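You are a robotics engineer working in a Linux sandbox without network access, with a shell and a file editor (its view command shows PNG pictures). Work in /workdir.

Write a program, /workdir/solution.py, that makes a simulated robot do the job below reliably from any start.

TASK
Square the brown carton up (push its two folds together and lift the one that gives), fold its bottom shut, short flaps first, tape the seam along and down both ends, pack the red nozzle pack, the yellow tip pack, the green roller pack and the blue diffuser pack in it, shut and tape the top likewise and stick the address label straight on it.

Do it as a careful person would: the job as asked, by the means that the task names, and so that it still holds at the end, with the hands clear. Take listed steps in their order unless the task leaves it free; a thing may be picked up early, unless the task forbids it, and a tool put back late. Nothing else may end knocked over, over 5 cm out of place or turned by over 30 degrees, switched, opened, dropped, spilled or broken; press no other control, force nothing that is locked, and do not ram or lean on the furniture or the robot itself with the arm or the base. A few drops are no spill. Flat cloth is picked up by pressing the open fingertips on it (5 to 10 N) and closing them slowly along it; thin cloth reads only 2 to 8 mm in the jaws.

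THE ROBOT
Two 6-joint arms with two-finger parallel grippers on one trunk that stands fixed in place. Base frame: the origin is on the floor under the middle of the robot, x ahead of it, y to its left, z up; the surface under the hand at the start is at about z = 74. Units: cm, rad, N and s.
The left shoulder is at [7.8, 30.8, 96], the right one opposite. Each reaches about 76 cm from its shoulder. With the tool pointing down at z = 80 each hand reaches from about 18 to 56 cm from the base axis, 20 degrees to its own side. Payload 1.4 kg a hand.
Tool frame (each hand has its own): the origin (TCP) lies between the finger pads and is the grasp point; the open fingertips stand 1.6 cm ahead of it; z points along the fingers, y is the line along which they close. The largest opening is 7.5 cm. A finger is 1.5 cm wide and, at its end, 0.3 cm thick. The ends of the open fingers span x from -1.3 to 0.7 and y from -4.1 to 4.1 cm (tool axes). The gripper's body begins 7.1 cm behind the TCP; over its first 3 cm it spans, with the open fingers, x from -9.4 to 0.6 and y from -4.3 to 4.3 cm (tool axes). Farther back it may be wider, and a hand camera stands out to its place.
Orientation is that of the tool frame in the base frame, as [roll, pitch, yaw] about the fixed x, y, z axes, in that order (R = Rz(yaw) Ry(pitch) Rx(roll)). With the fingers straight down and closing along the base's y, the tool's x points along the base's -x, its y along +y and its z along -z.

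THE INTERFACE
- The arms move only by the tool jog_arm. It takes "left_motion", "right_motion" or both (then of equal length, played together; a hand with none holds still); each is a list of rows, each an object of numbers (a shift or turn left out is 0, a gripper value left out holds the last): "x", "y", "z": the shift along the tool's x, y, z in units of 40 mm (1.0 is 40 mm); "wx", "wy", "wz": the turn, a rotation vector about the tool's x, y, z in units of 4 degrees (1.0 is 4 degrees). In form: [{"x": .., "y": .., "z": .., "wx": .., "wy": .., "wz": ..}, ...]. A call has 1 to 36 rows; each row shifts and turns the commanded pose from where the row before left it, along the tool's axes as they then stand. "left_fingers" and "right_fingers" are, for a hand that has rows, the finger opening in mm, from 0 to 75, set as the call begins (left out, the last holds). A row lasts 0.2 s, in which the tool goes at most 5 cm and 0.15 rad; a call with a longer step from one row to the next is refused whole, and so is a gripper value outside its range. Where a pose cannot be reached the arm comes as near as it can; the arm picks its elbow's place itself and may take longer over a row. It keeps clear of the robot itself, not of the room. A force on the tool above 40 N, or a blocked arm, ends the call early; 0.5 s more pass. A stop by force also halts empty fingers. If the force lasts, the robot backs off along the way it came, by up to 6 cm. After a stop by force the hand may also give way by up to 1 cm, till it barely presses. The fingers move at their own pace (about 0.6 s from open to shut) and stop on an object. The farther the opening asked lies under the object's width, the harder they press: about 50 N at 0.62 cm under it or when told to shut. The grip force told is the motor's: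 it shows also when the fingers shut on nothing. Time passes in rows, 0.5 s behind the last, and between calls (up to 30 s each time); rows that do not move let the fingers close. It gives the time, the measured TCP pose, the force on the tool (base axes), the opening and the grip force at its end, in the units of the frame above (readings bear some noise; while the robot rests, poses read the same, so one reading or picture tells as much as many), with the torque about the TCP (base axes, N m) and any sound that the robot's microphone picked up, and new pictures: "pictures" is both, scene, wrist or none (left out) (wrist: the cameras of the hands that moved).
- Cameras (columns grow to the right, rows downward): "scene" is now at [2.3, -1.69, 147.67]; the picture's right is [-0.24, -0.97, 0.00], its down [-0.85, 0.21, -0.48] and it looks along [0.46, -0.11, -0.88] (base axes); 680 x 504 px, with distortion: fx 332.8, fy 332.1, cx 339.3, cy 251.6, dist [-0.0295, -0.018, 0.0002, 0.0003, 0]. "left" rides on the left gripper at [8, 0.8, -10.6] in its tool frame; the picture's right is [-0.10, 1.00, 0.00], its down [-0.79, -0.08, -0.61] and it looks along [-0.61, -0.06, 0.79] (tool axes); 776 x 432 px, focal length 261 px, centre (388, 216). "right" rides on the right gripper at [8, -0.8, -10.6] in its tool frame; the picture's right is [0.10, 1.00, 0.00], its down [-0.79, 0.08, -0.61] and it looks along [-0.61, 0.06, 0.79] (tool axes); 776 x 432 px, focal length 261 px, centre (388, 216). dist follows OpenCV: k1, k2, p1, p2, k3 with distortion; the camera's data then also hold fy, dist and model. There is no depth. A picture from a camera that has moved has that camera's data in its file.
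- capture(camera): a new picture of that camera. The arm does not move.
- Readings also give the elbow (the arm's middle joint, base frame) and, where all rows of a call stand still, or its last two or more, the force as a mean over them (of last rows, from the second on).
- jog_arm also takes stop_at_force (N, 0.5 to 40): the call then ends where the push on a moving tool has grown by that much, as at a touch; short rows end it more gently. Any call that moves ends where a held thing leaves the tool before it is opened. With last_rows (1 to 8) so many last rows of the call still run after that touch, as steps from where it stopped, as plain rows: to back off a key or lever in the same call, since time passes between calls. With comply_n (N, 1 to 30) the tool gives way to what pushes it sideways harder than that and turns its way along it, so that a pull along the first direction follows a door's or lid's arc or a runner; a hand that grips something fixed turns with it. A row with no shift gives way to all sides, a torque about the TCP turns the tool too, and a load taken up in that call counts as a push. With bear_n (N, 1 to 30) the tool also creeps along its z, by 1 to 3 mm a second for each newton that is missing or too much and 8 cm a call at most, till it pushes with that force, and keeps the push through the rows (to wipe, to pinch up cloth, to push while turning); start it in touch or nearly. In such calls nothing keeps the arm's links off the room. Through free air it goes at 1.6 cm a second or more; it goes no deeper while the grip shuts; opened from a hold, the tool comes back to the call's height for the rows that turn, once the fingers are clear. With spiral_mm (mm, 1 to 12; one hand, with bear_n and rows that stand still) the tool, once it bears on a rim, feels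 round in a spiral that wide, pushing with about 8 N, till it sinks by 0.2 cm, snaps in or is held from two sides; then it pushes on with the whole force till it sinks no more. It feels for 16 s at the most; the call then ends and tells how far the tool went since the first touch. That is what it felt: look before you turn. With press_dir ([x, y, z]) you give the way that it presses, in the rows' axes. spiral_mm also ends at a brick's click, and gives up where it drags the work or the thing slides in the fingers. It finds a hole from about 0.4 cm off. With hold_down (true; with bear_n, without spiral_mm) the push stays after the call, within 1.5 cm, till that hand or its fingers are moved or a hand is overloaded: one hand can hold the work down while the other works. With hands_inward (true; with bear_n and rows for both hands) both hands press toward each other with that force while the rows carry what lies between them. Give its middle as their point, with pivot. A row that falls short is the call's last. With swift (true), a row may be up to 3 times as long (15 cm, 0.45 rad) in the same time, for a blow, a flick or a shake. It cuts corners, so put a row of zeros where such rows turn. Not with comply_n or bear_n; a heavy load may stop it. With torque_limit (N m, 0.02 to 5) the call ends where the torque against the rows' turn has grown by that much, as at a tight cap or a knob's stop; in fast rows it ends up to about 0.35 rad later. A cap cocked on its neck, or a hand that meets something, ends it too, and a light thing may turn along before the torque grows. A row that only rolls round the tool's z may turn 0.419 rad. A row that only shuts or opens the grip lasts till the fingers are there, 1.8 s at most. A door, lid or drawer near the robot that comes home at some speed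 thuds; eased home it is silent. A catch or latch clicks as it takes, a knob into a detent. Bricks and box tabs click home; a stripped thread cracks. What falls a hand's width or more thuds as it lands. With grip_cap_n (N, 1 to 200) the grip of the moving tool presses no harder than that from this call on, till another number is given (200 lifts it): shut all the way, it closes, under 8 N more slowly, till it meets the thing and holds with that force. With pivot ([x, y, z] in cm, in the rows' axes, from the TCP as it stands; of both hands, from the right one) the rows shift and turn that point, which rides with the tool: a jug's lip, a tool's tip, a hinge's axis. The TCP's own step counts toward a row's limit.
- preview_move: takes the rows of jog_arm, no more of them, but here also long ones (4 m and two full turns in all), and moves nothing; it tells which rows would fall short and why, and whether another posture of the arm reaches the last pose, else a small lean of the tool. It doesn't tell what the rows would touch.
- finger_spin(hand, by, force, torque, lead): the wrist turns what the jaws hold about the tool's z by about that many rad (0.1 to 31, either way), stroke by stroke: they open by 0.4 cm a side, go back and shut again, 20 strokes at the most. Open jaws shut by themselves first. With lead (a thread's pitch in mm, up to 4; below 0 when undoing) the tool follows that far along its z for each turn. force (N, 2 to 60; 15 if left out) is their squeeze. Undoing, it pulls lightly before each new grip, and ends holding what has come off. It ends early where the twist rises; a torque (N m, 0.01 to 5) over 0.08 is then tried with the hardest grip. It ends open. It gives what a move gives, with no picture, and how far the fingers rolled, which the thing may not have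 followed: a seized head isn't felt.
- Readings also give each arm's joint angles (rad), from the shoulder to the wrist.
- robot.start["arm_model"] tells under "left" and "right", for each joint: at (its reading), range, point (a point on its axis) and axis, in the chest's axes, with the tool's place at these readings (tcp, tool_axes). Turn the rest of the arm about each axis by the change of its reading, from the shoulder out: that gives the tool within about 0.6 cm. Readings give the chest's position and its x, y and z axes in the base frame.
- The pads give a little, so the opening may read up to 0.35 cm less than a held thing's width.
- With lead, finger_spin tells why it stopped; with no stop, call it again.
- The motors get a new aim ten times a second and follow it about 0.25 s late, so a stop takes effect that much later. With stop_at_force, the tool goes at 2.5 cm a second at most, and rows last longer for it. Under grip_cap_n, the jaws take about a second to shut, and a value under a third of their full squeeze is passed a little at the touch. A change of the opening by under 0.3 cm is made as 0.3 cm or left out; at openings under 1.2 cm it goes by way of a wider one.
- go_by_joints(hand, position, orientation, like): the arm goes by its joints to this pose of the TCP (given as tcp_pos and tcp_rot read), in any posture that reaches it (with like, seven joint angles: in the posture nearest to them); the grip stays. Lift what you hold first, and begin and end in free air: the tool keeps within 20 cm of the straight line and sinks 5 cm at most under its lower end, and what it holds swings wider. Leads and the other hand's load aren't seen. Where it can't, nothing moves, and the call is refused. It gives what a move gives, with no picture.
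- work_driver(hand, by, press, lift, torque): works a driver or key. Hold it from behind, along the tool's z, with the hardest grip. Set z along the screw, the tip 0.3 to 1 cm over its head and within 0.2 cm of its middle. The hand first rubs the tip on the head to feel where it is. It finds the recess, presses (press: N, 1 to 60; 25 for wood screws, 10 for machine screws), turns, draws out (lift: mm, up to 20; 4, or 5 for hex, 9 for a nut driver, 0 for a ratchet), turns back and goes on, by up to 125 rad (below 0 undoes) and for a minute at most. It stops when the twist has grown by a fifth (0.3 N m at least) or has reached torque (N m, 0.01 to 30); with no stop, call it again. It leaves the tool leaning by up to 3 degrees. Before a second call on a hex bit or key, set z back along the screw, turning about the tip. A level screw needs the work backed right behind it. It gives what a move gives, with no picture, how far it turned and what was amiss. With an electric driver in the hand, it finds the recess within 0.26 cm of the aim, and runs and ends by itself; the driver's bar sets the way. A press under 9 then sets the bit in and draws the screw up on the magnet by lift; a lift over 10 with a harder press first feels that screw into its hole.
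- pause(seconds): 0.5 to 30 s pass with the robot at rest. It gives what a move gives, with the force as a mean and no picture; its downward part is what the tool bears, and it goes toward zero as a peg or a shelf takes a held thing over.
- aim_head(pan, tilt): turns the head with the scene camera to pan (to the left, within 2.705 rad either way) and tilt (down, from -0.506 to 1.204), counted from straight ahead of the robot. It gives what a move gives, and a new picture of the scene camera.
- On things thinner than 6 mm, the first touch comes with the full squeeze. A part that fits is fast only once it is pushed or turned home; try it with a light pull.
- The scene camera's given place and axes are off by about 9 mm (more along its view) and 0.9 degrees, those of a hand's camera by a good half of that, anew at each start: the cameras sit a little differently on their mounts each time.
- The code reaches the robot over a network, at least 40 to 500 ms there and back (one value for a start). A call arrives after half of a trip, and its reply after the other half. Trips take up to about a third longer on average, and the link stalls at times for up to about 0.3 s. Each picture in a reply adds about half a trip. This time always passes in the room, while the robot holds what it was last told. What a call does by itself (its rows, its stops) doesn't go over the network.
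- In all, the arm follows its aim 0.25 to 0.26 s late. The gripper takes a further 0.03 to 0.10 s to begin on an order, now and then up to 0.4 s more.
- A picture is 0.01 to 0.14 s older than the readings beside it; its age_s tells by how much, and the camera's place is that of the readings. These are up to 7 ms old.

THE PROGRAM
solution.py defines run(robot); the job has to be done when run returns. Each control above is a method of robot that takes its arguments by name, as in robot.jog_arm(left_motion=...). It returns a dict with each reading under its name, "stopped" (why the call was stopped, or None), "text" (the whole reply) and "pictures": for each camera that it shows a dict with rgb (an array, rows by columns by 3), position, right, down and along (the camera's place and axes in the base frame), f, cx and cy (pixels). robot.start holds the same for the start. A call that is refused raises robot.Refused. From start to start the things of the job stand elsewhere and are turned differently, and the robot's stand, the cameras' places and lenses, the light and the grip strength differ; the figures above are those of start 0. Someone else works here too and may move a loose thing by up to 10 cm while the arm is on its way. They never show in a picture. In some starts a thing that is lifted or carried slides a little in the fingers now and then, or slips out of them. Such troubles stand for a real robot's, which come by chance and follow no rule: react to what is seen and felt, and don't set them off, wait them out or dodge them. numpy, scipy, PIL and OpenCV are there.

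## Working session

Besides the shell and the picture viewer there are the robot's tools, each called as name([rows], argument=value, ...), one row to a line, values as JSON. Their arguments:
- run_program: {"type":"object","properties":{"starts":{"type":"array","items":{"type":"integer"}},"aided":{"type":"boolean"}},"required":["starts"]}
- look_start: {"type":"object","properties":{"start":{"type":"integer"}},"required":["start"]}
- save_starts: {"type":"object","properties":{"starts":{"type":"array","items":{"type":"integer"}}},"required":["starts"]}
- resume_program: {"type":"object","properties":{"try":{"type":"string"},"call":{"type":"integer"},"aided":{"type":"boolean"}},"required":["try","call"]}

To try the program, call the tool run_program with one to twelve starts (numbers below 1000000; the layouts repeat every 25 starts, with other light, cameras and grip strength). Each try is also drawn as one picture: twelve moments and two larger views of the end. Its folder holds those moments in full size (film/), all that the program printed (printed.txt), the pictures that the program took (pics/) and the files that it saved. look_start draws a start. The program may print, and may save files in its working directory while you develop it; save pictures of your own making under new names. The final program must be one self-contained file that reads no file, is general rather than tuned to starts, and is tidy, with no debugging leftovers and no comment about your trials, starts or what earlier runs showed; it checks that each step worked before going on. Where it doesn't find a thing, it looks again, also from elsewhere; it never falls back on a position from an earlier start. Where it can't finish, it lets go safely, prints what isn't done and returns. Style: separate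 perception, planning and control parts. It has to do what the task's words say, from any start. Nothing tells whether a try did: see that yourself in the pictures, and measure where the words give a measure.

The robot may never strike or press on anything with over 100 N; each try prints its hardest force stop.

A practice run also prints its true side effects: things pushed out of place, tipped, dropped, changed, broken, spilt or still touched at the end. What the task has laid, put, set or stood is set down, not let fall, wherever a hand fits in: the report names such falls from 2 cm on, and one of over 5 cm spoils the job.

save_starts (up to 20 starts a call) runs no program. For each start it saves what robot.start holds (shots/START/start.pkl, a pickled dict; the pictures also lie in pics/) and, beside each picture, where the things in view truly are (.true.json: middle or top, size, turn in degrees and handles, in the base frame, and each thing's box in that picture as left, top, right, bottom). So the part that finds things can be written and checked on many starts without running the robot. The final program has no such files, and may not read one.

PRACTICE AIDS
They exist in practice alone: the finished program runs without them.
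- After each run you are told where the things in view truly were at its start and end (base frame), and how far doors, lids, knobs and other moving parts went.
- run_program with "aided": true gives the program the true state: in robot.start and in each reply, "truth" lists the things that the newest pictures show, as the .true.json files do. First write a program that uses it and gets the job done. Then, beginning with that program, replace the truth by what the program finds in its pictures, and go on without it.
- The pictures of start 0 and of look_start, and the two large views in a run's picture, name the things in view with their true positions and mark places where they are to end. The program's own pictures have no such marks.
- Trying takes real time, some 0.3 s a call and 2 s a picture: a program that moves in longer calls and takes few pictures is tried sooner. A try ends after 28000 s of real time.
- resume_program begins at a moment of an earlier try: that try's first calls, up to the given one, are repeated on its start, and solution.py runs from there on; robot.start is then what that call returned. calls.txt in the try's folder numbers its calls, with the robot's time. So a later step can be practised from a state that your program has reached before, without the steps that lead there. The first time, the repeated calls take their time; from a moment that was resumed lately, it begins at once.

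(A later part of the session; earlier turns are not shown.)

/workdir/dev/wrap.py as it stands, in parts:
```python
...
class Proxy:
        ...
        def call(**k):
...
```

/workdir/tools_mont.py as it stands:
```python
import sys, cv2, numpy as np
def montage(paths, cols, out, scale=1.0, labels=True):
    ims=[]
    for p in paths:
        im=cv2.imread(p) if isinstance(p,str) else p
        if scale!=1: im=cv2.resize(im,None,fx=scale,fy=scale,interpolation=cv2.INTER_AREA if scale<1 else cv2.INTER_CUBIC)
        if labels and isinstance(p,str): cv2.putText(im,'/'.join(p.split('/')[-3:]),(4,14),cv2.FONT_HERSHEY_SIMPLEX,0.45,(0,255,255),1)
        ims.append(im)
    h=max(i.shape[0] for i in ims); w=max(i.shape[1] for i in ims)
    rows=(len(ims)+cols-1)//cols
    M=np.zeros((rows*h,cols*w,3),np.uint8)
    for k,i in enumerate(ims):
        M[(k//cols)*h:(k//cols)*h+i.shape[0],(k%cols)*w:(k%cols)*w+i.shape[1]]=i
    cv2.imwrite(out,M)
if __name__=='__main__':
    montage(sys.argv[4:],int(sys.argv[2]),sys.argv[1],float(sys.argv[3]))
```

```bash
cd /workdir; sed -n 330,470p src/c_poses.py; awk '/^#191 /,/^#250 /' runs/091_start5/trace.txt | cut -c1-200
```

```text
                   *(0.04 + fitness(side, poses[side], hand_balls(side, 0.0), blocks) for side in SIDES))

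    places = [on_table(x, y, 0) for x in range(34, 52) for y in range(-9, 6)]
    return best_of(places, rate, lambda box: 0.004 * norm(box.p - vec(42.5, -3.5, TABLE)))


def room_needed(station):
    """The room that the box and the hands take at the station, with what the box hides behind it."""
    return [block_on(station, (80.0, 60.0, 10.0), x=22.0, y=-12.0)]


# --- The tape gun ---

GUN_GRASP = Pose(vec(-5.8, -1.75, -0.8), pointing(-12, 180))
GUN_MIDDLE, GUN_WEIGHT = vec(2.2, -1.0, 0.0), 5.0
GUN_BALLS = np.array([(3.75 + 3 * cos(a), 0.85 + 3 * sin(a), 0, 3.0) for a in range(0, 360, 60)] + [(11.5, -2.8, 0, 2.8)]
                     + [(14.15, -5.05, z, 1.3) for z in (-1.7, 1.7)] + [(x, -1.75, 0, 1.6) for x in (-14, -11, -8)], float)
GUN_IN_HAND = np.column_stack([(GUN_BALLS[:, :3] - GUN_GRASP.p) @ GUN_GRASP.R, GUN_BALLS[:, 3]])
WALL = HALF_LENGTH + ROLLER_RADIUS

# Where the roller waits behind the box to be looked at: along the seam, above the box's top, and the gun's lean.
LINING_UP = (-17.5, -2.0, -3)


def gun_grasp_pose(gun, height=0.0):
    return Pose(spot(gun, *(GUN_GRASP.p + UP * (GUN_HEIGHT + height))), gun.R @ GUN_GRASP.R)


def carrying(pose):
    """The command under which the right hand stands at a pose with the gun's weight in it."""
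    return bearing("right", pose, (spot(pose, *(GUN_MIDDLE - GUN_GRASP.p) @ GUN_GRASP.R), UP * GUN_WEIGHT))


def gun_fitness(gun, blocks):
    """Above zero where the gun lies so that it can be taken up for taping."""
    return fitness("right", [gun_grasp_pose(gun, height) for height in (0.0, 8.0)], hand_balls("right", 6.0), blocks)


# How the end of the handle is held to tow the gun over the table; as the jaws shut, they turn the gun by skew.
Tow = namedtuple("Tow", "pitch lean skew")
TOW_POINT = vec(-12.8, -1.75, 0.0)


def towing_pose(gun, tow, height=0.0):
    return placing(spot(gun, *TOW_POINT) + UP * (1.8 + height), gun.R @ pointing(tow.pitch, 0, tow.lean))


def turned_about(frame, point, angle):
    """A frame turned about one of its points."""
    return Pose(spot(Pose(spot(frame, *point), frame.R @ rot_z(angle)), *-point), frame.R @ rot_z(angle))


def gun_sweep(start, goal):
    """The gun's frames on a way along which its roll runs straight."""
    ends = [Pose(spot(frame, *GUN_ROLL), frame.R) for frame in (start, goal)]
    return [Pose(spot(frame, *-GUN_ROLL), frame.R) for frame in sweep(*ends)]


def plan_tow(gun, places, suits, cost, blocks, table):
    """The frames and the hold by which the gun is towed to the cheapest of the places that suits; None if none does."""
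    def reached(frame, tow):
        return fitness("right", [towing_pose(frame, tow, height) for height in (0.0, HOVER)], hand_balls("right", 5.5), blocks)

    tows = [Tow(*values) for values in itertools.product((10, 20, 30, 40, 48), (0, -6, -12), (0, -10, -20, -28))]
    starts = {tow: turned_about(gun, TOW_POINT, tow.skew) for tow in tows}
    margins = {tow: reached(starts[tow], tow) for tow in tows}
    room = min(2.0, *(gap_between(part, blocks) for part in gun_blocks(gun)))

    def tow_to(place):
        return best_of([tow for tow in tows if margins[tow] > 0], lambda tow: min(margins[tow], reached(place, tow)),
                       lambda tow: 0.004 * abs(tow.lean) + 0.003 * abs(tow.skew) + 0.0005 * abs(tow.pitch - 25))

    def rate(place):
        margin = suits(place)
        tow = tow_to(place) if margin > 0 else None
        if tow is None:
            return -1.0
        parts = [part for frame in gun_sweep(starts[tow], place)[1:] for part in gun_blocks(frame)]
        return min(margin, margins[tow] + 0.05, reached(place, tow) + 0.05, edge_distance(table, corners(parts[-2])) / 20,
                   0.1 + (min(gap_between(part, blocks) for part in parts) - room) / 10)

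    place = best_of(places, rate, cost)
    return place and (gun_sweep(starts[tow_to(place)], place), tow_to(place))


def plan_tow_ready(gun, blocks, table):
    """A short tow to where the gun can be taken up."""
    places = [shifted(turned_about(gun, GUN_ROLL, turn), vec(x, y, 0)) for x in range(-24, 13, 3) for y in range(-18, 19, 3)
              for turn in range(-21, 90, 7)]
    return plan_tow(gun, places, lambda place: gun_fitness(place, blocks) - 0.07,
                    lambda place: 0.004 * norm(spot(place, *GUN_ROLL) - spot(gun, *GUN_ROLL)) + 0.0012 * angle_between(place.R, gun.R), blocks, table)


def plan_tow_home(gun, home, blocks, table):
    """A tow back to where the gun was found, as closely as the arm can."""
    places = [shifted(turned_about(home, vec(0, 0, 0), turn), vec(x, y, 0)) for x in (0, -1, -2) for y in (0, 1, 2) for turn in range(0, -21, -4)]
    return plan_tow(gun, places, lambda place: 0.1, lambda place: 0.02 * norm(place.p - home.p) + 0.003 * angle_between(place.R, home.R), blocks, table)


def taping_pose(box, at, lean, roller=GUN_ROLLER, force=None):
    """The right hand when the roller is at a point of the box's frame and the gun's handle leans ahead of it by an angle."""
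    way = box.R @ LEFT
    down = -UP * cos(lean) - way * sin(lean)
    R = np.column_stack([down, np.cross(np.cross(UP, way), down), np.cross(UP, way)])
    point = spot(box, *at)
    pose = Pose(point + R @ (GUN_GRASP.p - roller), R @ GUN_GRASP.R)
    if force is None:
        return pose
    return bearing("right", pose, (point + R @ (GUN_MIDDLE - roller), UP * GUN_WEIGHT), (point, box.R @ vec(0, *force)))


def taping_course(box, top):
    """Some poses of the right hand along the tape's course: before the left hand lets go of the flaps, and after it."""
    first = (LINING_UP, (-WALL - 3.5, -5.5, -10), (-WALL - 1.5, 1.2, -10), (-4.0, 1.2, 0))
    second = ((8.0, 1.2, 52), (WALL, 0.0, 52), (WALL, -6.5, 52), (WALL, -6.5, 22), (WALL + 4.0, -5.5, 22))
    return [[taping_pose(box, (0, along, top + height), lean, force=(0, 0)) for along, height, lean in part] for part in (first, second)]


def plan_hold_down(box, top, blocks):
    """A pose of the shut left hand on the taped box that keeps farthest from the gun at the second end."""
    gun_hand = np.vstack([hand_balls("right", 2.6), GUN_IN_HAND])
    gun_arm = np.vstack([arm_balls("right", pose, gun_hand) for pose in taping_course(box, top)[1]])

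    def rate(pose):
        margin = fitness("left", [pose, shifted(pose, UP * 3)], hand_balls("left", 0.0), blocks)
        return margin if margin < 0.03 else min(margin, 0.03 + ball_clearance(arm_balls("left", pose, hand_balls("left", 0.0)), gun_arm) / 100)

    return best_of([placing(spot(box, 3.8, along, top), pointing(pitch, azimuth)) for along in (-3, -1, 1)
                    for pitch in (30, 40, 50) for azimuth in range(-115, -30, 15)], rate)


def plan_taping_place(station, top, blocks, table):
    """Where and how the box stands while it is taped."""
    gun_hand = np.vstack([hand_balls("right", 2.6), GUN_IN_HAND])

    def rate(box):
        course = sum(taping_course(box, top), [])
        margin = min(reach_margin("right", *course), reach_margin("left", straddle_pose(box, top + 9.0), straddle_pose(box, top, 20)),
                     0.1 + edge_distance(table, corners(box_block(box, 0))) / 30)
        for pose in course if margin > 0 else ():
            margin = min(margin, (clearance(arm_balls("right", pose, gun_hand), blocks) - 1.0) / 15)
#191 437 picture<scene<find<see_carton PIC
    find_carton  [44.5 -5.6 59.5 90.2 90.6 43.5 61.7] misfit 0.03 seen 0.95
#192 445 move<travel<tape R[62.8 -18.8 109.8] F[-2 0 -3] g2.2 | gun=[63.9 -20.2 103.5],105,t91
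#193 446 move<travel<tape R[63.1 -15.8 107.5] F[-10 0 -7] g2.2 | gun=[64. -17.3 101.3],-164,t88
#194 447 move<go<tape R[63.1 -15.7 107.6] F[-2 -1 -5] g2.2
#195 447 picture<scene<tape PIC
    find_roller  [-1.4  0.8  0.5  0.2] misfit 0.08 seen 0.73
#196 452 move<travel<approach<hold_flaps L[41.2 -3.5 101.8] F[-2 5 -2] g0.0
#197 453 move<settle<approach<hold_flaps L[41. -3.5 101.5] F[1 -1 1] g7.5
#198 454 move<settle<approach<hold_flaps L[41. -3.5 101.8] F[4 -4 2] g7.5
#199 454 picture<scene<find<see_carton PIC
    find_carton  [44.6 -5.5 59.  91.3 93.  53.6 41.9] misfit 0.06 seen 0.73
#200 456 move<hold_flaps<tape L[41.1 -3.8 98.2] F[2 -2 3] g7.5 | bB=47
#201 458 move<hold_flaps<tape L[41. -2.9 95.7] F[0 1 8] g7.5 | bB=63 | fB=68
#202 460 move<hold_flaps<tape L[40.7 -2.9 93.7] F[0 0 12] g7.4 | bB=88 | fB=88
#203 462 move<hold_flaps<tape L[40.4 -2.7 92.9] F[-3 1 22] g7.5
#204 464 move<grip<hold_flaps<tape L[40.6 -2.5 92.8] F[-2 1 22] g4.1 | C=[39.8 -12.1 86.6],-32,t90
#205 464 picture<scene<see_shut_box<tape PIC
    find_carton  [44.4 -5.6 57.8] misfit 0.02 seen 0.67
#206 466 move<go<tape_first_end<tape R[64.8 -16.6 104.7] F[4 0 -4] g2.2 | gun=[65.1 -17.8 98.2],164,t88
#207 466 move<go<tape_first_end<tape R[65.3 -16.5 104.8] F[-4 1 -6] g2.2 | gun=[65.6 -17.8 98.4],163,t88
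#208 469 move<go<tape_first_end<tape R[62.5 -14.6 104. ] F[-6 -1 -8] g2.2 | gun=[62.3 -15.9 97.5],163,t87
#209 471 move<go<tape_first_end<tape R[61.3 -13.5 104.1] F[11 -4 -2] g2.2 | gun=[61.6 -15.1 97.6],164,t87
#210 472 move<go<tape_first_end<tape R[61.2 -13.2 106.3] F[1 -2 -5] g2.2 | gun=[61.6 -14.9 99.8],165,t87
#211 474 move<go<tape_first_end<tape R[61.2 -13.2 109.1] F[-5 -2 -7] g2.2 | gun=[61.6 -14.8 102.7],164,t88
#212 476 move<go<tape_first_end<tape R[62.9 -14.2 109.3] F[-4 1 -4] g2.2 | gun=[63.1 -15.3 102.9],164,t88
#213 478 move<go<tape_first_end<tape R[61.9 -15.6 103.9] F[6 0 -3] g2.2 | gun=[62. -16.8 97.4],163,t88
#214 479 move<go<tape_first_end<tape R[62. -15.6 104.4] F[-2 0 -5] g2.2 | gun=[62.1 -16.8 97.9],163,t88
#215 482 move<go<tape_first_end<tape R[60.2 -14.6 104.5] F[6 -4 -5] g2.2 | gun=[60.6 -16.3 98.1],165,t87
#216 482 move<go<tape_first_end<tape R[60.2 -14.5 104.5] F[3 -2 -5] g2.2
#217 484 move<go<tape_first_end<tape R[60.3 -14.3 107.1] F[1 -3 -5] g2.2 HEARD rip | gun=[60.8 -16. 100.7],166,t87
#218 485 move<go<tape_first_end<tape R[60.4 -14.3 109.5] F[0 -2 -5] g2.2 | gun=[60.8 -15.9 103.1],165,t87
#219 486 move<go<tape_first_end<tape R[60.5 -14.2 110. ] F[3 -1 -4] g2.2 | gun=[60.9 -15.9 103.6],165,t87
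#220 487 move<go<tape_first_end<tape R[60.5 -14.3 110.4] F[-1 -2 -6] g2.2 | gun=[60.9 -15.9 104. ],165,t87
#221 488 move<go<tape_first_end<tape R[60.4 -14.3 110.9] F[1 -1 -5] g2.2 | gun=[60.9 -15.9 104.5],165,t88
#222 489 move<go<tape_first_end<tape R[60.4 -14.3 111.4] F[0 -2 -4] g2.2 | gun=[60.8 -15.9 105. ],165,t88
#223 489 move<go<tape_first_end<tape R[60. -14.2 112.3] F[3 -3 -2] g2.2 HEARD rip | gun=[60.4 -15.7 105.9],161,t88
#224 490 move<go<tape_first_end<tape R[58.5 -13.2 111.7] F[-8 1 -7] g2.2 | gun=[58. -14.4 105.3],163,t86
#225 492 move<go<roll<tape_seam R[56.3 -12.2 112.2] F[0 0 8] g2.2 HEARD rip | gun=[56.4 -13.2 106. ],150,t90
#226 494 move<go<roll<tape_seam R[54.7 -11.1 112.8] F[0 -1 5] g2.2 | gun=[55.2 -12.5 106.6],150,t90
#227 494 picture<scene<roll<tape_seam PIC
    find_roller_end  [2.2 1.6 0. ] misfit 0.00 seen 0.24
#228 496 move<go<roll<tape_seam R[52.4 -9.7 113.2] F[6 0 4] g2.2 | gun=[53.5 -11.4 107.2],-129,t90
#229 498 move<go<roll<tape_seam R[49.3 -8.2 113.3] F[3 0 6] g2.2 HEARD rip | gun=[50.8 -10.1 107.5],-37,t90
#230 498 picture<scene<roll<tape_seam PIC
    find_roller_end  [-1.   1.2  0. ] misfit 0.00 seen 0.29
#231 501 move<lift_left_hand<tape_seam<tape L[40.5 -0.4 97. ] F[0 -1 -1] g4.0
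#232 506 move<travel<tape_seam<tape L[42. 38.1 98.1] F[4 3 2] g4.0
#233 508 move<go<roll<tape_seam R[45.5 -5.9 113.4] F[3 0 3] g2.2 HEARD rip | gun=[47.5 -8.1 107.9],-35,t89
#234 508 picture<scene<roll<tape_seam PIC
    find_roller_end  [-1.  1.  0.] misfit 0.00 seen 0.25
#235 511 move<go<roll<tape_seam R[41.1 -3.1 113.2] F[1 -1 4] g2.2 HEARD rip, rip | gun=[43.7 -5.7 108.1],-35,t89
#236 513 move<go<roll<tape_seam R[37. -0.7 112.6] F[1 1 2] g2.2 HEARD rip | gun=[40.1 -3.6 108. ],-35,t88
#237 513 picture<scene<roll<tape_seam PIC
    find_roller_end  [-0.8  0.6  0. ] misfit 0.00 seen 0.35
#238 515 move<go<roll<tape_seam R[32.5 2.8 111.1] F[-1 -1 1] g2.2 HEARD rip | gun=[36.3 -0.5 107.4],-34,t88
#239 517 move<go<roll<tape_seam R[28.3 5.4 109.5] F[1 -1 3] g2.2 HEARD rip | gun=[32.5 1.8 106.5],-34,t88
#240 519 move<go<roll<tape_seam R[25.3 7.5 107.6] F[0 -2 2] g2.2 HEARD rip | gun=[29.8 3.7 105.5],-34,t87
#241 519 picture<scene<roll<tape_seam PIC
    find_roller_end  [ 0.1 -0.   0. ] misfit 0.00 seen 0.74
#242 522 move<travel<tape_seam<tape L[48.9 -2.4 96. ] F[2 -1 1] g0.0
#243 525 move<tape_seam<tape L[49.4 -2.5 93.5] F[0 -1 8] g0.0
#244 526 move<tape_seam<tape L[49.4 -2.5 93.3] F[1 -1 16] g0.0
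#245 527 move<go<roll<tape_seam R[23.9 8.4 107.4] F[0 -3 1] g2.2 HEARD rip | gun=[28.5 4.6 105.4],-34,t87
#246 529 move<go<roll<tape_seam R[22.1 9.7 104.8] F[-1 1 -3] g2.2 | gun=[26.4 6. 102.1],-36,t83
#247 529 picture<scene<roll<tape_seam PIC
    find_roller_end  [-0.7  1.4  0. ] misfit 0.22 seen 0.94
#248 530 move<go<tape_second_end<tape R[21.6 10.7 102.1] F[-1 -2 -3] g2.2 | gun=[26. 7. 99.4],-36,t82
#249 531 move<go<tape_second_end<tape R[20.4 11.8 101.3] F[1 -1 -3] g2.2 | gun=[25. 8.1 98.9],-34,t86
#250 533 move<go<tape_second_end<tape R[22.1 10.3 100.4] F[-2 1 -5] g2.2 | gun=[26.3 6.5 98.3],-36,t85
```

```bash
cd /workdir; awk '/^#251 /,/^#275 /' runs/091_start5/trace.txt | cut -c1-170; grep -n "taped_share\|TROUBLE" runs/091_start{0,5,7}/trace.txt | cut -c1-170; sed -n 1,27p src/e_job.py; grep -n "def taped_share" -A32 src/b_perception.py; grep -n "def find_roller_end" -B22 -A22 src/b_perception.py
```

```text
#251 534 move<go<tape_second_end<tape R[22.4 10.5 99. ] F[-3 2 -2] g2.2 | gun=[26.6 6.7 96.9],-36,t86
#252 536 move<go<tape_second_end<tape R[22.3 10.5 97.4] F[-2 2 -2] g2.2 | gun=[26.6 6.7 95.3],-36,t86
#253 537 move<go<tape_second_end<tape R[24.5 9.6 99.4] F[0 3 -5] g2.2 | gun=[28.4 5.9 96.3],-36,t86
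#254 539 move<go<tape_second_end<tape R[26. 8.9 101.8] F[-4 2 -3] g2.2 | gun=[29.5 5.7 97.8],-34,t88
#255 540 move<go<tape_second_end<tape R[27.2 7.8 103.8] F[-3 2 0] g2.2 | gun=[30.4 5. 99.2],-31,t90
#256 542 move<go<tape_second_end<tape R[28.8 6.2 105.7] F[-5 1 -3] g2.2 | gun=[31.5 4. 100.6],-26,t92
#257 543 move<go<tape_second_end<tape R[30.1 4.8 107. ] F[-1 4 1] g2.2 | gun=[32.4 2.9 101.5],-19,t94
#258 545 move<go<tape_second_end<tape R[26.2 5.4 104.9] F[1 -1 -6] g2.2 HEARD snap | gun=[28.4 2.9 99.2],-40,t88
#259 548 move<lift_left_hand<tape L[49.1 -0.3 98. ] F[7 -2 2] g0.0
#260 556 move<travel<park<tape L[19.6 50. 98. ] F[2 1 2] g0.0
#261 564 move<travel<put_gun<tape R[46.2 -31.5 107.3] F[-2 1 -6] g2.2 | gun=[43.9 -25.4 105.8],92,t49
#262 567 move<travel<put_gun<tape R[48.9 -41.9 84.1] F[-3 1 -3] g2.2 | gun=[50.5 -35.5 84.5],58,t4
#263 569 move<put_gun<tape R[48.9 -42. 78.7] F[1 0 -2] g2.2 | gun=[50.4 -35.5 79.2],57,t3
#264 572 move<put_gun<tape R[48.9 -42. 76.2] F[0 0 0] g2.2 | gun=[50.5 -35.4 77.1],57,t1
#265 574 move<grip<let_go<put_gun R[48. -42.1 75.7] F[1 -1 0] g6.0
#266 575 move<put_gun<tape R[48.3 -41.6 82. ] F[0 0 -2] g6.0
#267 578 move<travel<park<tape R[19.1 -50.6 100.4] F[-1 2 -2] g0.0
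#268 578 picture<scene<see_shut_box<tape PIC
    find_carton  [44.2 -5.8 60.1] misfit 0.04 seen 0.74
    taped_share  (np.float64(1.0), np.float64(1.5))
TROUBLE the tape does not cover the seam and the ends @ tape < attempt
#269 580 move<free_hands L[19.5 50. 98.1] F[2 1 0] g0.0 R[18.2 -51. 102.9] F[-2 1 -1] g0.0
#270 581 move<travel<park<free_hands L[19.7 49.9 98.1] F[-1 0 0] g0.0 R[18.9 -50.3 100.4] F[2 -1 1] g0.0
#271 581 picture<scene<find<see_things PIC
    find_gun  [ 50.4 -35.6  57.7] misfit 0.03 seen 0.93
    find_label  [67.  13.4 -9.4] misfit 0.01 seen 0.99
#272 581 picture<scene<find<see_things PIC
    find_pack red (38.9,20.9,84)(8.0, 5.4, 3.0) misfit 0.01 seen 0.92
    find_pack yellow (40.6,38.0,95)(6.2, 4.2, 2.8) misfit 0.03 seen 0.91
    find_pack green (55.4,28.2,99)(4.6, 4.6, 3.2) misfit 0.03 seen 0.86
    find_pack blue (50.6,37.3,93)(7.2, 3.6, 3.0) misfit 0.05 seen 0.84
#273 581 picture<scene<find<see_carton PIC
    find_carton  [44.3 -5.7 59.  85.9 92.6 41.8 85.9] misfit 0.04 seen 0.73
#274 585 move<travel<reach_for_gun<take_gun R[46.2 -42.4 83. ] F[-5 2 1] g0.0
#275 586 move<settle<reach_for_gun<take_gun R[47.8 -41.3 82.7] F[1 0 0] g6.0
runs/091_start0/trace.txt:135:TROUBLE a move was stopped: stopped in row 2 (right hand): the arm was blocked; the commanded pose is now the measured one @ send < <genexpr
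runs/091_start0/trace.txt:306:    taped_share  (np.float64(0.2558139534883721), np.float64(0.0))
runs/091_start0/trace.txt:307:TROUBLE the tape does not cover the seam and the ends @ tape < attempt
runs/091_start0/trace.txt:423:    taped_share  (np.float64(0.023255813953488372), np.float64(7.0))
runs/091_start0/trace.txt:424:TROUBLE the tape does not cover the seam and the ends @ tape < attempt
runs/091_start0/trace.txt:437:TROUBLE the box cannot be shifted @ shift_box < tape
runs/091_start0/trace.txt:450:TROUBLE the box cannot be shifted @ shift_box < tape
runs/091_start5/trace.txt:155:TROUBLE a move was stopped: stopped in row 2 (right hand): the arm was blocked; the commanded pose is now the measured one @ send < <genexpr
runs/091_start5/trace.txt:336:    taped_share  (np.float64(1.0), np.float64(1.5))
runs/091_start5/trace.txt:337:TROUBLE the tape does not cover the seam and the ends @ tape < attempt
runs/091_start5/trace.txt:437:    taped_share  (np.float64(1.0), np.float64(1.5))
runs/091_start5/trace.txt:438:TROUBLE the tape does not cover the seam and the ends @ tape < attempt
runs/091_start5/trace.txt:547:    taped_share  (np.float64(1.0), np.float64(4.0))
runs/091_start5/trace.txt:548:TROUBLE the tape does not cover the seam and the ends @ tape < attempt
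runs/091_start5/trace.txt:607:TROUBLE the tape does not stick to the far end @ tape_first_end < tape
runs/091_start7/trace.txt:48:TROUBLE the red pack has moved @ see_pack_below < take_pack
runs/091_start7/trace.txt:148:TROUBLE a move was stopped: stopped in row 2 (right hand): the arm was blocked; the commanded pose is now the measured one @ send < <genexpr
runs/091_start7/trace.txt:323:    taped_share  (np.float64(1.0), np.float64(1.5))
runs/091_start7/trace.txt:324:TROUBLE the tape does not cover the seam and the ends @ tape < attempt
runs/091_start7/trace.txt:415:TROUBLE a hand fell short on its way @ travel < put_gun
runs/091_start7/trace.txt:510:TROUBLE a hand fell short on its way @ travel < put_gun
runs/091_start7/trace.txt:529:TROUBLE the box cannot be shifted @ shift_box < tape


class Roller:
    """Leads the roller of the gun in the right hand round the box; places are in the box's frame."""

    def __init__(self, arms, box):
        self.arms, self.box = arms, box
        self.roller, self.drift = GUN_ROLLER.copy(), np.zeros(3)

    def gun(self):
        p, R = self.arms.pose("right")
        R = R @ GUN_GRASP.R.T
        return Pose(p + R @ (self.roller - GUN_ROLLER - GUN_GRASP.p), R)

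    def place(self):
        return self.box.R.T @ (spot(self.gun(), *GUN_ROLLER) - self.box.p)

    def correct(self, offset):
        """Takes note that the roller truly lies that far from where it was thought to be."""
        self.roller = self.roller + self.gun().R.T @ self.box.R @ offset

    def go(self, along, height, lean, force=(0.0, 0.0), learn=(0.6, 0.0, 0.0)):
        goal = vec(0.0, along, height)
        self.arms.move({"right": taping_pose(self.box, goal + self.drift, lean, self.roller, force)}, step=0.7, turn=4.0)
        self.drift = np.clip(self.drift + vec(*learn) * (goal - self.place()), -3.0, 3.0)


413:def taped_share(view, box, top):
414-    """How much of the seam shows tape on both of its sides, and how far (cm) the tape runs down the end that faces the robot."""
415-    _, strength, _ = view.tones
416-
417-    def stronger(points, beside):
418-        return view.sample(strength, np.array(points)) > 1.3 * np.median(view.sample(strength, np.array(beside)))
419-
420-    along = np.arange(-10.5, 10.6, 0.5)
421-    seam = stronger([[spot(box, x, y, top) for y in along] for x in (-0.8, 0.8)], [[spot(box, x, y, top) for y in along] for x in (-6, 6)])
422-    down = np.arange(0.5, 7.1, 0.5)
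423-    end = stronger([[spot(box, 0, HALF_LENGTH, top - z) for z in down]], [[spot(box, x, HALF_LENGTH, top - z) for z in down] for x in (-5.5, 5.5)])
424-    return seam.all(axis=0).mean(), 0.5 * end.sum()
425-
426-
427-def find_stuck_label(view, box):
428-    """The label on the box's top; the values are its place and yaw."""
429-    def shape(values):
430-        return [label_shape(values)[0] + UP * (UPRIGHT - FEEDER_HEIGHT)]
431-
432-    white = cv2.morphologyEx(view.coloured("white"), cv2.MORPH_CLOSE, np.ones((5, 5)))
433-    guesses = [(*spot(box, x, y, 0)[:2], yaw_of(box.R) - 90 + turn) for x in (-2, 0, 2) for y in (-3, 0, 3) for turn in (-20, 0, 20)]
434-    return fit_outline(view, (2 * white - 1).astype(np.float32), shape, guesses, (0.7, 0.7, 4.0), 2.0)
435-
436-
437-class Bench:
438-    """Where the things were last seen. Packs that are not yet in the box are loose; those on the table have a place."""
439-
440-    def __init__(self):
441-        self.table = self.label = self.gun = self.carton = None
442-        self.form, self.leaflet, self.packs, self.loose = FLAT, [], {}, list(PACKS)
443-
444-    def solid(self):
445-        return self.form.solid(self.carton)
371-
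372-def find_pack_below(view, name, near):
373-    """A pack as a hand's camera sees it, between the dark fingers."""
374-    evidence, _ = pack_evidence(view, name)
375-    evidence = np.where(view.tones[2] < -1.0, np.maximum(evidence, 0), evidence)
376-    guesses = [(near.p[0] + x, near.p[1] + y, yaw_of(near.R)) for x in (-1.5, 0, 1.5) for y in (-1.5, 0, 1.5)]
377-    return fit_outline(view, evidence, pack_shape(near.size), guesses, (0.7, 0.7, 5.0), 2.0)
378-
379-
380-def find_roller(view, gun):
381-    """The gun in the hand, near a pose; the first two values tell how far its roller is off along x and y."""
382-    strip = np.vstack([cylinder(GUN_ROLLER, ROLLER_RADIUS, TAPE_WIDTH / 2), [(7.5, -2.2, z) for z in (-2.4, 2.4)]])
383-    parts = strip, cylinder(GUN_ROLL, ROLL_RADIUS, TAPE_WIDTH / 2), corners(GUN_HANDLE)
384-
385-    def shape(values):
386-        turned = rot_x(values[2]) @ rot_y(values[3]) @ gun.R
387-        return [spot(gun, *GUN_ROLLER) + vec(*values[:2], 0) + (part - GUN_ROLLER) @ turned.T for part in parts]
388-
389-    guesses = [(x, y, 0, 0) for x in (-2, 0, 2) for y in (-2, 0, 2)]
390-    return fit_outline(view, view.evidence("gun"), shape, guesses, (0.8, 0.8, 3.0, 3.0), 1.5)
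391-
392-
393:def find_roller_end(view, box, place):
394-    """The roller on the box's top, near a place in the box's frame, by its black end; the values tell how far it is off."""
395-    disc = cylinder(np.zeros(3), 0.7, 0.0)[:18:2] @ rot_y(90).T
396-    offsets = np.array([(x, y, 0.0) for x in np.arange(-2.5, 2.55, 0.1) for y in np.arange(-1.6, 1.7, 0.2)])
397-    black = np.clip(-view.tones[2] - 0.6, 0, 1) * (view.tones[1] < 0.6)
398-    on, beyond = (view.sample(black, box.p + (place + offsets[:, None] + disc - AHEAD * out) @ box.R.T).mean(axis=1) for out in (2.8, 3.8))
399-    contrast = on - beyond - 0.03 * np.linalg.norm(offsets, axis=1)
400-    return Fit(offsets[contrast.argmax()], beyond[contrast.argmax()], on[contrast.argmax()])
401-
402-
403-def top_face(view, solid):
404-    """What the top of a box shows: its "open" inside, a "taped" seam or "plain" card."""
405-    _, strength, light = view.tones
406-    lines = np.array([[solid.centre + solid.R @ (solid.half * (x, y, 1)) for y in np.linspace(-0.7, 0.7, 15)] for x in np.linspace(-0.7, 0.7, 15)])
407-    if np.median(view.sample(light, lines)) < -0.25:
408-        return "open"
409-    strips = np.median(view.sample(strength, lines), axis=1)
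410-    return "taped" if np.sort(strips[3:-3])[-3] > 1.3 * np.median(strips) else "plain"
411-
412-
413-def taped_share(view, box, top):
414-    """How much of the seam shows tape on both of its sides, and how far (cm) the tape runs down the end that faces the robot."""
415-    _, strength, _ = view.tones
```

```bash
cd /workdir; cat sc.py | head -40; ls runs/091_start5/pics | grep png | tail -50 | tr '\n' ' '
```

```text
#!/usr/bin/env python3
# usage: sc.py run cam cols scale x0,y0,x1,y1 [indices...]
import sys,glob,cv2
from tools_mont import montage
d=glob.glob('/workdir/runs/%03d_*'%int(sys.argv[1]))[0]
fs=sorted(glob.glob(d+'/pics/*_%s.png'%sys.argv[2])) if sys.argv[2]!='film' else sorted(glob.glob(d+'/film/*.png'))
if len(sys.argv)>6: fs=[fs[int(i)] for i in sys.argv[6:]]
ims=[]
for f in fs:
    im=cv2.imread(f)
    if sys.argv[2] in('left','right'): im=cv2.rotate(im,cv2.ROTATE_180)
    if sys.argv[5]!='-':
        x0,y0,x1,y1=map(int,sys.argv[5].split(',')); im=im[y0:y1,x0:x1]
    k=float(sys.argv[4]); im=cv2.resize(im,None,fx=k,fy=k,interpolation=cv2.INTER_CUBIC if k>1 else cv2.INTER_AREA)
    cv2.putText(im,f.split('/')[-1][:-4],(4,14),cv2.FONT_HERSHEY_SIMPLEX,0.45,(0,255,255),1); ims.append(im)
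montage(ims,int(sys.argv[3]),'/workdir/v/m.png')
209_scene.png 213_scene.png 217_scene.png 221_scene.png 227_scene.png 250_scene.png 253_scene.png 257_scene.png 260_scene.png 264_scene.png 270_scene.png 292_scene.png 295_scene.png 296_scene.png 297_scene.png 301_scene.png 305_scene.png 309_scene.png 312_scene.png 318_scene.png 332_scene.png 335_scene.png 339_scene.png 342_scene.png 346_scene.png 352_scene.png 374_scene.png 377_scene.png 378_scene.png 379_scene.png 384_scene.png 388_scene.png 392_scene.png 395_scene.png 401_scene.png 423_scene.png 426_scene.png 430_scene.png 433_scene.png 437_scene.png 443_scene.png 465_scene.png 468_scene.png 469_scene.png 470_scene.png 474_scene.png 478_scene.png 482_scene.png 485_scene.png 491_scene.png 
```

```bash
cd /workdir; cat > pc.py <<'E'
#!/usr/bin/env python3
# usage: pc.py run_dir cols scale x0,y0,x1,y1|- call [call...]   (pictures by the number of the call)
import sys,glob,cv2,re
from tools_mont import montage
def picture_file(d,call):
    calls=[int(l.split()[0][1:]) for l in open(d+'/trace.txt') if l.startswith('#') and ' PIC' in l]
    fs=[f for f in sorted(glob.glob(d+'/pics/*.png'),key=lambda f:int(f.split('/')[-1].split('_')[0])) if not f.split('/')[-1].startswith('000')]
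    return fs[calls.index(call)-len(calls)]
if __name__=='__main__':
    d=sorted(glob.glob('/workdir/runs/'+sys.argv[1]+'*'),key=len)[0]
    ims=[]
    for c in sys.argv[5:]:
        f=picture_file(d,int(c)); im=cv2.imread(f)
        if 'scene' not in f: im=cv2.rotate(im,cv2.ROTATE_180)
        if sys.argv[4]!='-':
            x0,y0,x1,y1=map(int,sys.argv[4].split(',')); im=im[y0:y1,x0:x1]
        k=float(sys.argv[3]); im=cv2.resize(im,None,fx=k,fy=k,interpolation=cv2.INTER_CUBIC if k>1 else cv2.INTER_AREA)
        cv2.putText(im,'#'+c,(4,14),cv2.FONT_HERSHEY_SIMPLEX,0.45,(0,255,255),1); ims.append(im)
    montage(ims,int(sys.argv[2]),'/workdir/v/m.png')
E
chmod +x pc.py; ./pc.py 091_start5 3 2.2 220,120,470,320 205 227 234 241 247 268
```

```text
(no output)
```

View /workdir/v/m.png

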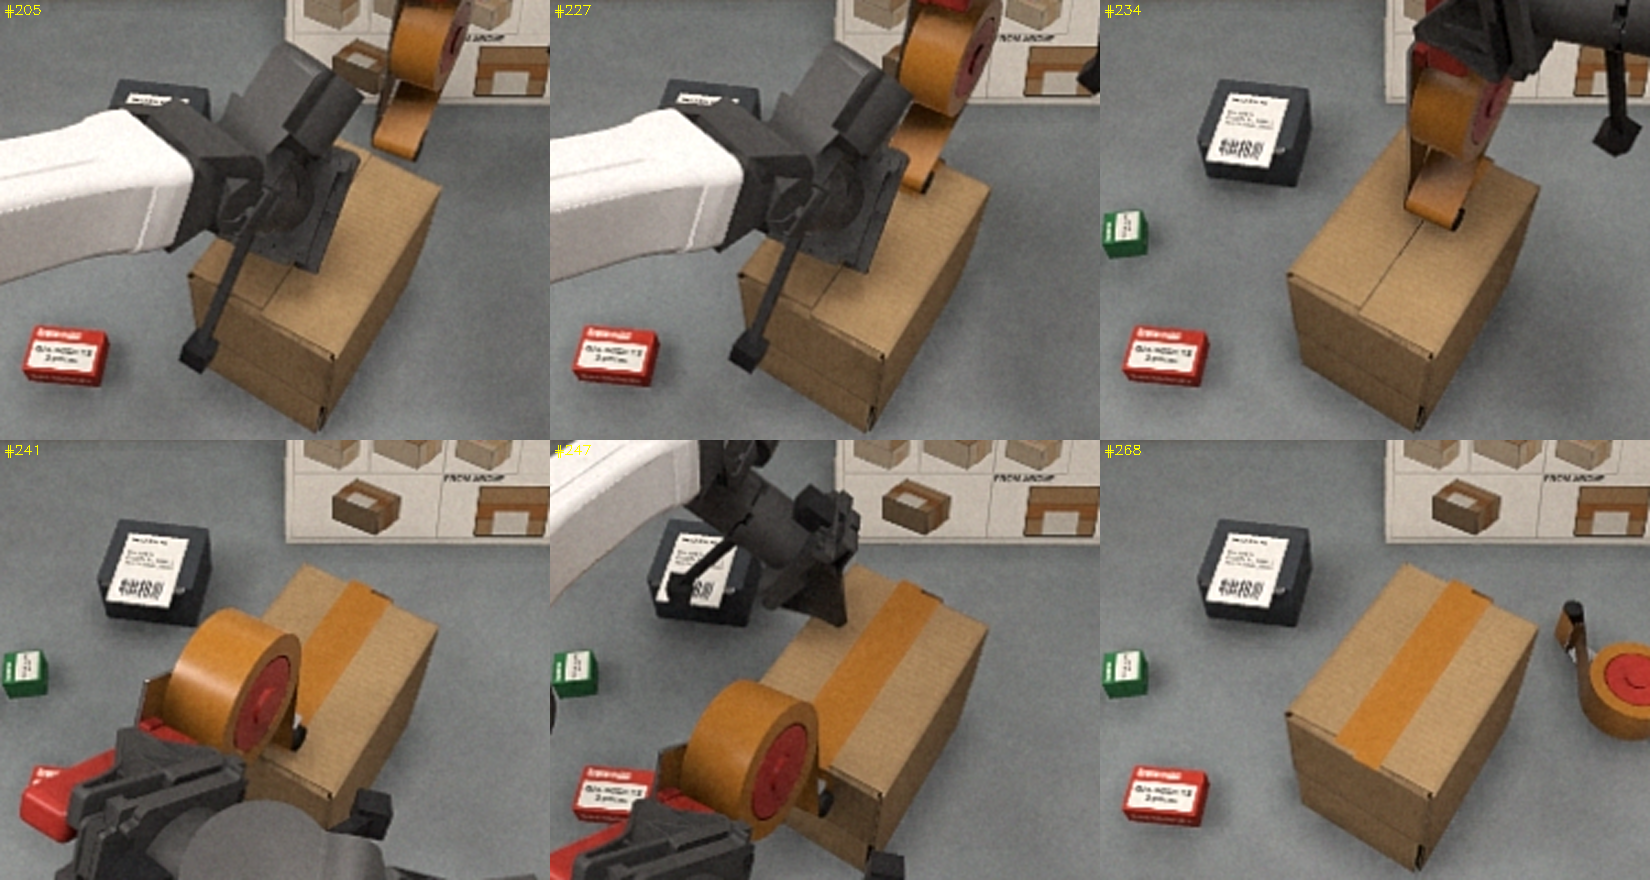

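```bash
cd /workdir; for r in 075_start3 080_start3 081_start3 082_start3; do echo $r; grep -n "taped_share" runs/$r/trace.txt; done; grep -n "tape_second_end\|roll<tape_seam\|find_roller" runs/082_start3/trace.txt | tail -32 | cut -c1-170; echo;  awk '/find_roller  /,/taped_share/' runs/091_start7/trace.txt | grep "tape_se\|find_roll\|taped" | head -42 | cut -c1-150
```

```text
075_start3
227:    taped_share  (np.float64(0.813953488372093), np.float64(6.5))
080_start3
081_start3
082_start3
68:#183 465 move<go<_go<tape_second_end R[22.3 9.2 105.3] F[1 0 -3] g2.2 | gun=[26.7 5.2 103.1],-40,t84
69:#184 465 picture<scene<_go<tape_second_end PIC
71:#185 467 move<go<_go<tape_second_end R[22. 9.5 103.3] F[0 -3 -3] g2.2 | gun=[26.4 5.5 101.2],-39,t85
72:#186 467 picture<scene<_go<tape_second_end PIC
74:#187 469 move<go<_go<tape_second_end R[22. 9. 102.9] F[-3 4 -3] g2.2 HEARD rip
75:#188 469 picture<scene<_go<tape_second_end PIC
77:#189 471 move<go<_go<tape_second_end R[21.9 8.7 101.1] F[-3 2 -2] g2.2 HEARD rip | gun=[26.1 5. 99.1],-38,t86
78:#190 471 picture<scene<_go<tape_second_end PIC
80:#191 473 move<go<_go<tape_second_end R[21.8 8.5 99.6] F[-5 2 -1] g2.2 | gun=[26. 4.8 97.5],-37,t87
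81:#192 473 picture<scene<_go<tape_second_end PIC
83:#193 476 move<go<_go<tape_second_end R[24. 7.2 101.7] F[-2 3 -5] g2.2 | gun=[28. 3.6 98.5],-38,t86
84:#194 476 picture<scene<_go<tape_second_end PIC
86:#195 479 move<go<_go<tape_second_end R[25.8 6.2 103.4] F[-4 2 -5] g2.2 HEARD snap | gun=[29.6 2.8 99.6],-38,t86
87:#196 479 picture<scene<_go<tape_second_end PIC
89:#197 482 move<go<_go<tape_second_end R[23. 7.8 104.3] F[0 -1 -4] g2.2 | gun=[27. 4.1 100.4],-40,t86
90:#198 482 picture<scene<_go<tape_second_end PIC

    find_roller  [-0.4 -0.2 -1.1 -0.7] misfit 0.07 seen 0.76
#206 509 move<go<roll<tape_seam R[57.6 -13.7 111.6] F[1 -1 5] g2.2 HEARD rip | gun=[57.1 -14.9 105.5],161,t87
#207 511 move<go<roll<tape_seam R[55.9 -12.3 112.3] F[5 0 6] g2.2 HEARD rip | gun=[55.8 -13.8 106.3],166,t88
#208 511 picture<scene<roll<tape_seam PIC
    find_roller_end  [0.5 1.  0. ] misfit 0.00 seen 0.50
#209 513 move<go<roll<tape_seam R[53.5 -11.3 112.7] F[2 -1 4] g2.2 | gun=[53.9 -13. 106.8],175,t88
#210 515 move<go<roll<tape_seam R[50.5 -9.9 113. ] F[2 0 4] g2.2 HEARD rip | gun=[51.3 -11.8 107.2],-117,t88
#211 515 picture<scene<roll<tape_seam PIC
    find_roller_end  [0.  0.6 0. ] misfit 0.00 seen 0.80
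#212 520 move<lift_left_hand<tape_seam<tape L[39.9 -3.3 97.3] F[0 -1 -1] g4.0
#213 525 move<travel<tape_seam<tape L[41.8 38. 98.2] F[-3 -4 -1] g4.0
#214 527 move<go<roll<tape_seam R[46.4 -7.6 113.2] F[2 0 3] g2.2 HEARD rip | gun=[47.7 -9.9 107.7],-52,t88
#215 527 picture<scene<roll<tape_seam PIC
    find_roller_end  [-0.3  1.   0. ] misfit 0.00 seen 0.49
#216 530 move<go<roll<tape_seam R[42.3 -5.2 113.2] F[3 0 4] g2.2 HEARD rip | gun=[44.2 -7.9 108. ],-41,t88
#217 533 move<go<roll<tape_seam R[38.1 -2.6 112.7] F[1 0 4] g2.2 HEARD rip | gun=[40.6 -5.7 108.1],-37,t87
#218 533 picture<scene<roll<tape_seam PIC
    find_roller_end  [-0.1  0.8  0. ] misfit 0.00 seen 0.37
#219 536 move<go<roll<tape_seam R[32.8 0.4 111.6] F[0 -2 0] g2.2 HEARD rip | gun=[36. -3. 107.7],-35,t88
#220 538 move<go<roll<tape_seam R[28.5 2.7 110.2] F[3 2 2] g2.2 HEARD rip | gun=[32.1 -1.1 107. ],-34,t87
#221 540 move<go<roll<tape_seam R[25.4 4.6 108.5] F[1 -2 2] g2.2 HEARD rip | gun=[29.4 0.6 106. ],-34,t87
#222 540 picture<scene<roll<tape_seam PIC
    find_roller_end  [0.  0.2 0. ] misfit 0.00 seen 0.76
#223 544 move<travel<tape_seam<tape L[48.6 -4.8 96.6] F[5 -2 1] g0.0
#224 547 move<tape_seam<tape L[48.7 -4.8 93. ] F[-4 2 6] g0.0
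#225 549 move<tape_seam<tape L[48.6 -4.5 92.8] F[3 -2 15] g0.0
#226 550 move<go<roll<tape_seam R[24.2 5.5 108.3] F[2 -3 1] g2.2 HEARD rip | gun=[28.1 1.5 105.9],-34,t87
#227 552 move<go<roll<tape_seam R[22.1 6.7 105.7] F[0 1 -2] g2.2 | gun=[25.8 2.9 102.9],-37,t83
#228 552 picture<scene<roll<tape_seam PIC
    find_roller_end  [-0.5  1.6  0. ] misfit 0.42 seen 0.93
#229 554 move<go<tape_second_end<tape R[21.6 7.7 103.5] F[0 0 -1] g2.2 | gun=[25.4 3.9 100.6],-37,t82
#230 555 move<go<tape_second_end<tape R[20.7 8.9 102.6] F[1 0 -2] g2.2 | gun=[24.6 5. 100.1],-34,t87
#231 557 move<go<tape_second_end<tape R[22.1 7.3 101.7] F[-3 2 -3] g2.2 | gun=[25.7 3.4 99.4],-36,t86
#232 558 move<go<tape_second_end<tape R[22.3 7.4 100.1] F[-3 0 -4] g2.2 | gun=[25.9 3.5 97.7],-35,t86
#233 560 move<go<tape_second_end<tape R[22.3 7.5 98.3] F[-4 2 -2] g2.2 | gun=[26. 3.5 95.9],-35,t86
#234 562 move<go<tape_second_end<tape R[24.4 6.6 100.7] F[-2 2 -4] g2.2 | gun=[27.7 3. 97.4],-34,t87
#235 564 move<go<tape_second_end<tape R[26.1 5.9 103. ] F[-4 6 -3] g2.2 | gun=[29. 2.8 98.9],-32,t89
#236 565 move<go<tape_second_end<tape R[27.6 4.5 105. ] F[-3 5 -3] g2.2 | gun=[30.2 1.8 100.4],-28,t91
#237 567 move<go<tape_second_end<tape R[29.2 2.8 106.7] F[-4 3 -1] g2.2 HEARD snap | gun=[31.4 0.6 101.6],-20,t93
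#238 570 move<go<tape_second_end<tape R[25.2 3.1 104.5] F[0 0 -5] g2.2 | gun=[27.3 0.3 99.3],-36,t88
    taped_share  (np.float64(1.0), np.float64(1.5))
    find_roller  [-2.1  1.   1.4  5.6] misfit 0.12 seen 0.80
```

```bash
cd /workdir; awk '/find_roller  /,/taped_share/' runs/091_start0/trace.txt | grep "tape_\|find_roll\|taped" | head -64 | cut -c1-170
```

```text
    find_roller  [-0.6  0.4  0.5 -0.9] misfit 0.08 seen 0.71
#190 472 move<go<tape_first_end<tape R[66. -17.2 104.7] F[5 0 -2] g2.2 | gun=[65.8 -18.5 98.2],158,t87
#191 473 move<go<tape_first_end<tape R[66.4 -16.9 104.8] F[4 -1 -3] g2.2 | gun=[66.3 -18.5 98.2],157,t87
#192 476 move<go<tape_first_end<tape R[64.8 -16. 104.4] F[7 -5 -4] g2.2 | gun=[64.6 -17.8 97.8],157,t87
#193 477 move<go<tape_first_end<tape R[64.6 -15.6 104.4] F[8 -4 -4] g2.2
#194 479 move<go<tape_first_end<tape R[64.7 -15.3 107. ] F[-5 -3 -8] g2.2 HEARD rip | gun=[64.7 -17.2 100.4],158,t87
#195 480 move<go<tape_first_end<tape R[64.8 -15.2 109.6] F[-2 -2 -6] g2.2 HEARD rip | gun=[64.7 -17.1 103. ],158,t87
#196 482 move<go<tape_first_end<tape R[64.8 -15.3 110.4] F[-1 -2 -6] g2.2 | gun=[64.7 -17.1 103.8],158,t87
#197 483 move<go<tape_first_end<tape R[64.8 -15.3 110.7] F[0 -3 -5] g2.2
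#198 484 move<go<tape_first_end<tape R[64.3 -15.1 111.8] F[3 -1 -2] g2.2 | gun=[64.2 -16.9 105.1],156,t87
#199 485 move<go<tape_first_end<tape R[63. -13.8 111. ] F[-6 0 -6] g2.2 | gun=[62.2 -15.2 104.5],159,t86
#200 487 move<go<roll<tape_seam R[61.1 -13.1 111.6] F[6 0 8] g2.2 HEARD snap, rip | gun=[60.6 -14.5 105.2],154,t88
#201 489 move<go<roll<tape_seam R[59.3 -11.7 112.3] F[2 -1 6] g2.2 HEARD rip | gun=[59.4 -13.3 105.9],152,t89
#202 489 picture<scene<roll<tape_seam PIC
    find_roller_end  [2.4 1.4 0. ] misfit 0.02 seen 0.30
#203 492 move<go<roll<tape_seam R[56. -11.5 112.8] F[2 0 4] g2.2 | gun=[56.4 -13.3 106.5],154,t89
#204 494 move<go<roll<tape_seam R[53.2 -10.2 113.3] F[3 0 4] g2.2 HEARD rip | gun=[54.1 -12.2 107. ],178,t89
#205 494 picture<scene<roll<tape_seam PIC
    find_roller_end  [ 2.5 -0.8  0. ] misfit 0.00 seen 0.33
#206 498 move<lift_left_hand<tape_seam<tape L[43.6 -0.6 97.1] F[0 -1 -1] g4.0
#207 503 move<travel<tape_seam<tape L[41.8 38.2 98.3] F[-2 -3 -1] g4.0
#208 506 move<go<roll<tape_seam R[48.1 -9.1 113.7] F[1 0 4] g2.2 | gun=[49.5 -11.5 107.6],-57,t88
#209 506 picture<scene<roll<tape_seam PIC
    find_roller_end  [ 1.8 -1.   0. ] misfit 0.00 seen 0.10
#210 509 move<go<roll<tape_seam R[44.2 -6.5 114. ] F[2 -1 6] g2.2 | gun=[46.3 -9.4 108. ],-45,t87
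#211 511 move<go<roll<tape_seam R[40.2 -3.5 113.6] F[2 1 4] g2.2 | gun=[43. -7. 108.1],-43,t86
#212 511 picture<scene<roll<tape_seam PIC
    find_roller_end  [1.8 0.6 0. ] misfit 0.00 seen 0.26
#213 514 move<go<roll<tape_seam R[35.2 0. 112.4] F[1 -1 4] g2.2 HEARD snap | gun=[38.7 -3.9 107.7],-41,t85
#214 517 move<go<roll<tape_seam R[31.1 2.9 110.8] F[0 -2 3] g2.2 | gun=[35.2 -1.3 106.9],-40,t84
#215 519 move<go<roll<tape_seam R[28.2 5.1 109. ] F[1 -1 2] g2.2 | gun=[32.7 0.7 105.8],-39,t84
#216 519 picture<scene<roll<tape_seam PIC
    find_roller_end  [2.2 1.6 0. ] misfit 0.01 seen 0.18
#217 523 move<travel<tape_seam<tape L[51.7 -2.8 96.3] F[-1 0 0] g0.0
#218 525 move<tape_seam<tape L[52.2 -2.7 93.2] F[0 -1 8] g0.0
#219 528 move<tape_seam<tape L[52. -2.8 93. ] F[-3 2 14] g0.0
#220 529 move<go<roll<tape_seam R[27. 6.5 108.8] F[1 -2 3] g2.2 | gun=[31.6 2. 105.7],-39,t84
#221 531 move<go<roll<tape_seam R[26. 7.5 108.8] F[0 -1 1] g2.2 | gun=[30.5 3. 105.7],-39,t83
#222 531 picture<scene<roll<tape_seam PIC
    find_roller_end  [ 0. -0.  0.] misfit 0.00 seen 0.00
#223 532 move<go<tape_second_end<tape R[24.3 8.4 106.6] F[0 0 -3] g2.2 | gun=[28.6 4. 103. ],-40,t81
#224 534 move<go<tape_second_end<tape R[23.8 9.7 105.2] F[1 0 -2] g2.2 | gun=[28.3 5.4 101.8],-39,t83
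#225 536 move<go<tape_second_end<tape R[25. 8.2 104.3] F[-2 0 -6] g2.2 | C=[42.8 -13. 86.6],-32,t90 | gun=[29.1 3.9 101.2],-41,t83
#226 537 move<go<tape_second_end<tape R[25.6 8.4 103. ] F[-4 1 -3] g2.2 | gun=[29.7 4.2 99.7],-39,t84
#227 539 move<go<tape_second_end<tape R[25.5 8.3 101.5] F[-3 1 -2] g2.2 | gun=[29.7 4.1 98.2],-39,t84
#228 541 move<go<tape_second_end<tape R[27.8 6.9 103.2] F[-3 5 -5] g2.2 | gun=[31.5 2.9 98.9],-41,t84
#229 543 move<go<tape_second_end<tape R[29.9 5.9 105.6] F[-2 6 -3] g2.2 | gun=[33.2 2.3 100.6],-38,t87
#230 544 move<go<tape_second_end<tape R[31.3 4.1 107.3] F[-4 3 -2] g2.2 | gun=[34.2 1. 101.8],-35,t89
#231 546 move<go<tape_second_end<tape R[32.8 2.1 108.7] F[-5 3 -2] g2.2 | gun=[35.3 -0.6 102.5],-30,t91
#232 548 move<go<tape_second_end<tape R[34.2 0.3 109.4] F[-4 3 0] g2.2 | gun=[36.1 -2. 103. ],-24,t92
#233 551 move<go<tape_second_end<tape R[30.5 1.2 107.5] F[0 -3 -6] g2.2 | gun=[32.3 -1.9 101. ],-53,t86
    taped_share  (np.float64(0.2558139534883721), np.float64(0.0))
    find_roller  [-1.3  0.8  1.6  1.2] misfit 0.09 seen 0.78
#273 646 move<go<tape_first_end<tape R[67.7 -17.5 104.8] F[-6 0 -4] g2.2 | gun=[67. -18.6 97.9],159,t88
#274 647 move<go<tape_first_end<tape R[67.8 -17.4 103.6] F[2 0 -4] g2.2
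#275 649 move<go<tape_first_end<tape R[66.3 -16.1 105.3] F[-5 -1 -5] g2.2 | gun=[65.9 -17.7 98.7],159,t87
#276 651 move<go<tape_first_end<tape R[65.8 -15.3 105. ] F[14 -4 -1] g2.2 | gun=[65.8 -17.1 98.6],158,t88
#277 653 move<go<tape_first_end<tape R[65.8 -15.3 107.5] F[12 -2 -2] g2.2 HEARD rip | gun=[65.7 -17. 100.8],159,t88
#278 654 move<go<tape_first_end<tape R[65.9 -15.4 108.8] F[1 -2 -7] g2.2 SHORT | gun=[65.5 -17.1 101.9],158,t88
#279 656 move<go<tape_first_end<tape R[66. -15.9 108.5] F[1 -2 -4] g2.2 | gun=[65.4 -17.7 100.5],162,t86
#280 657 move<go<tape_first_end<tape R[65.9 -15.9 107.7] F[7 -2 -3] g2.2
#281 658 move<go<tape_first_end<tape R[66. -15.9 107.5] F[0 -3 -3] g2.2
#282 660 move<go<tape_first_end<tape R[66. -15.8 107.6] F[8 -2 -5] g2.2
#283 660 move<go<tape_first_end<tape R[66.1 -15.6 107.4] F[4 -3 -4] g2.2
```

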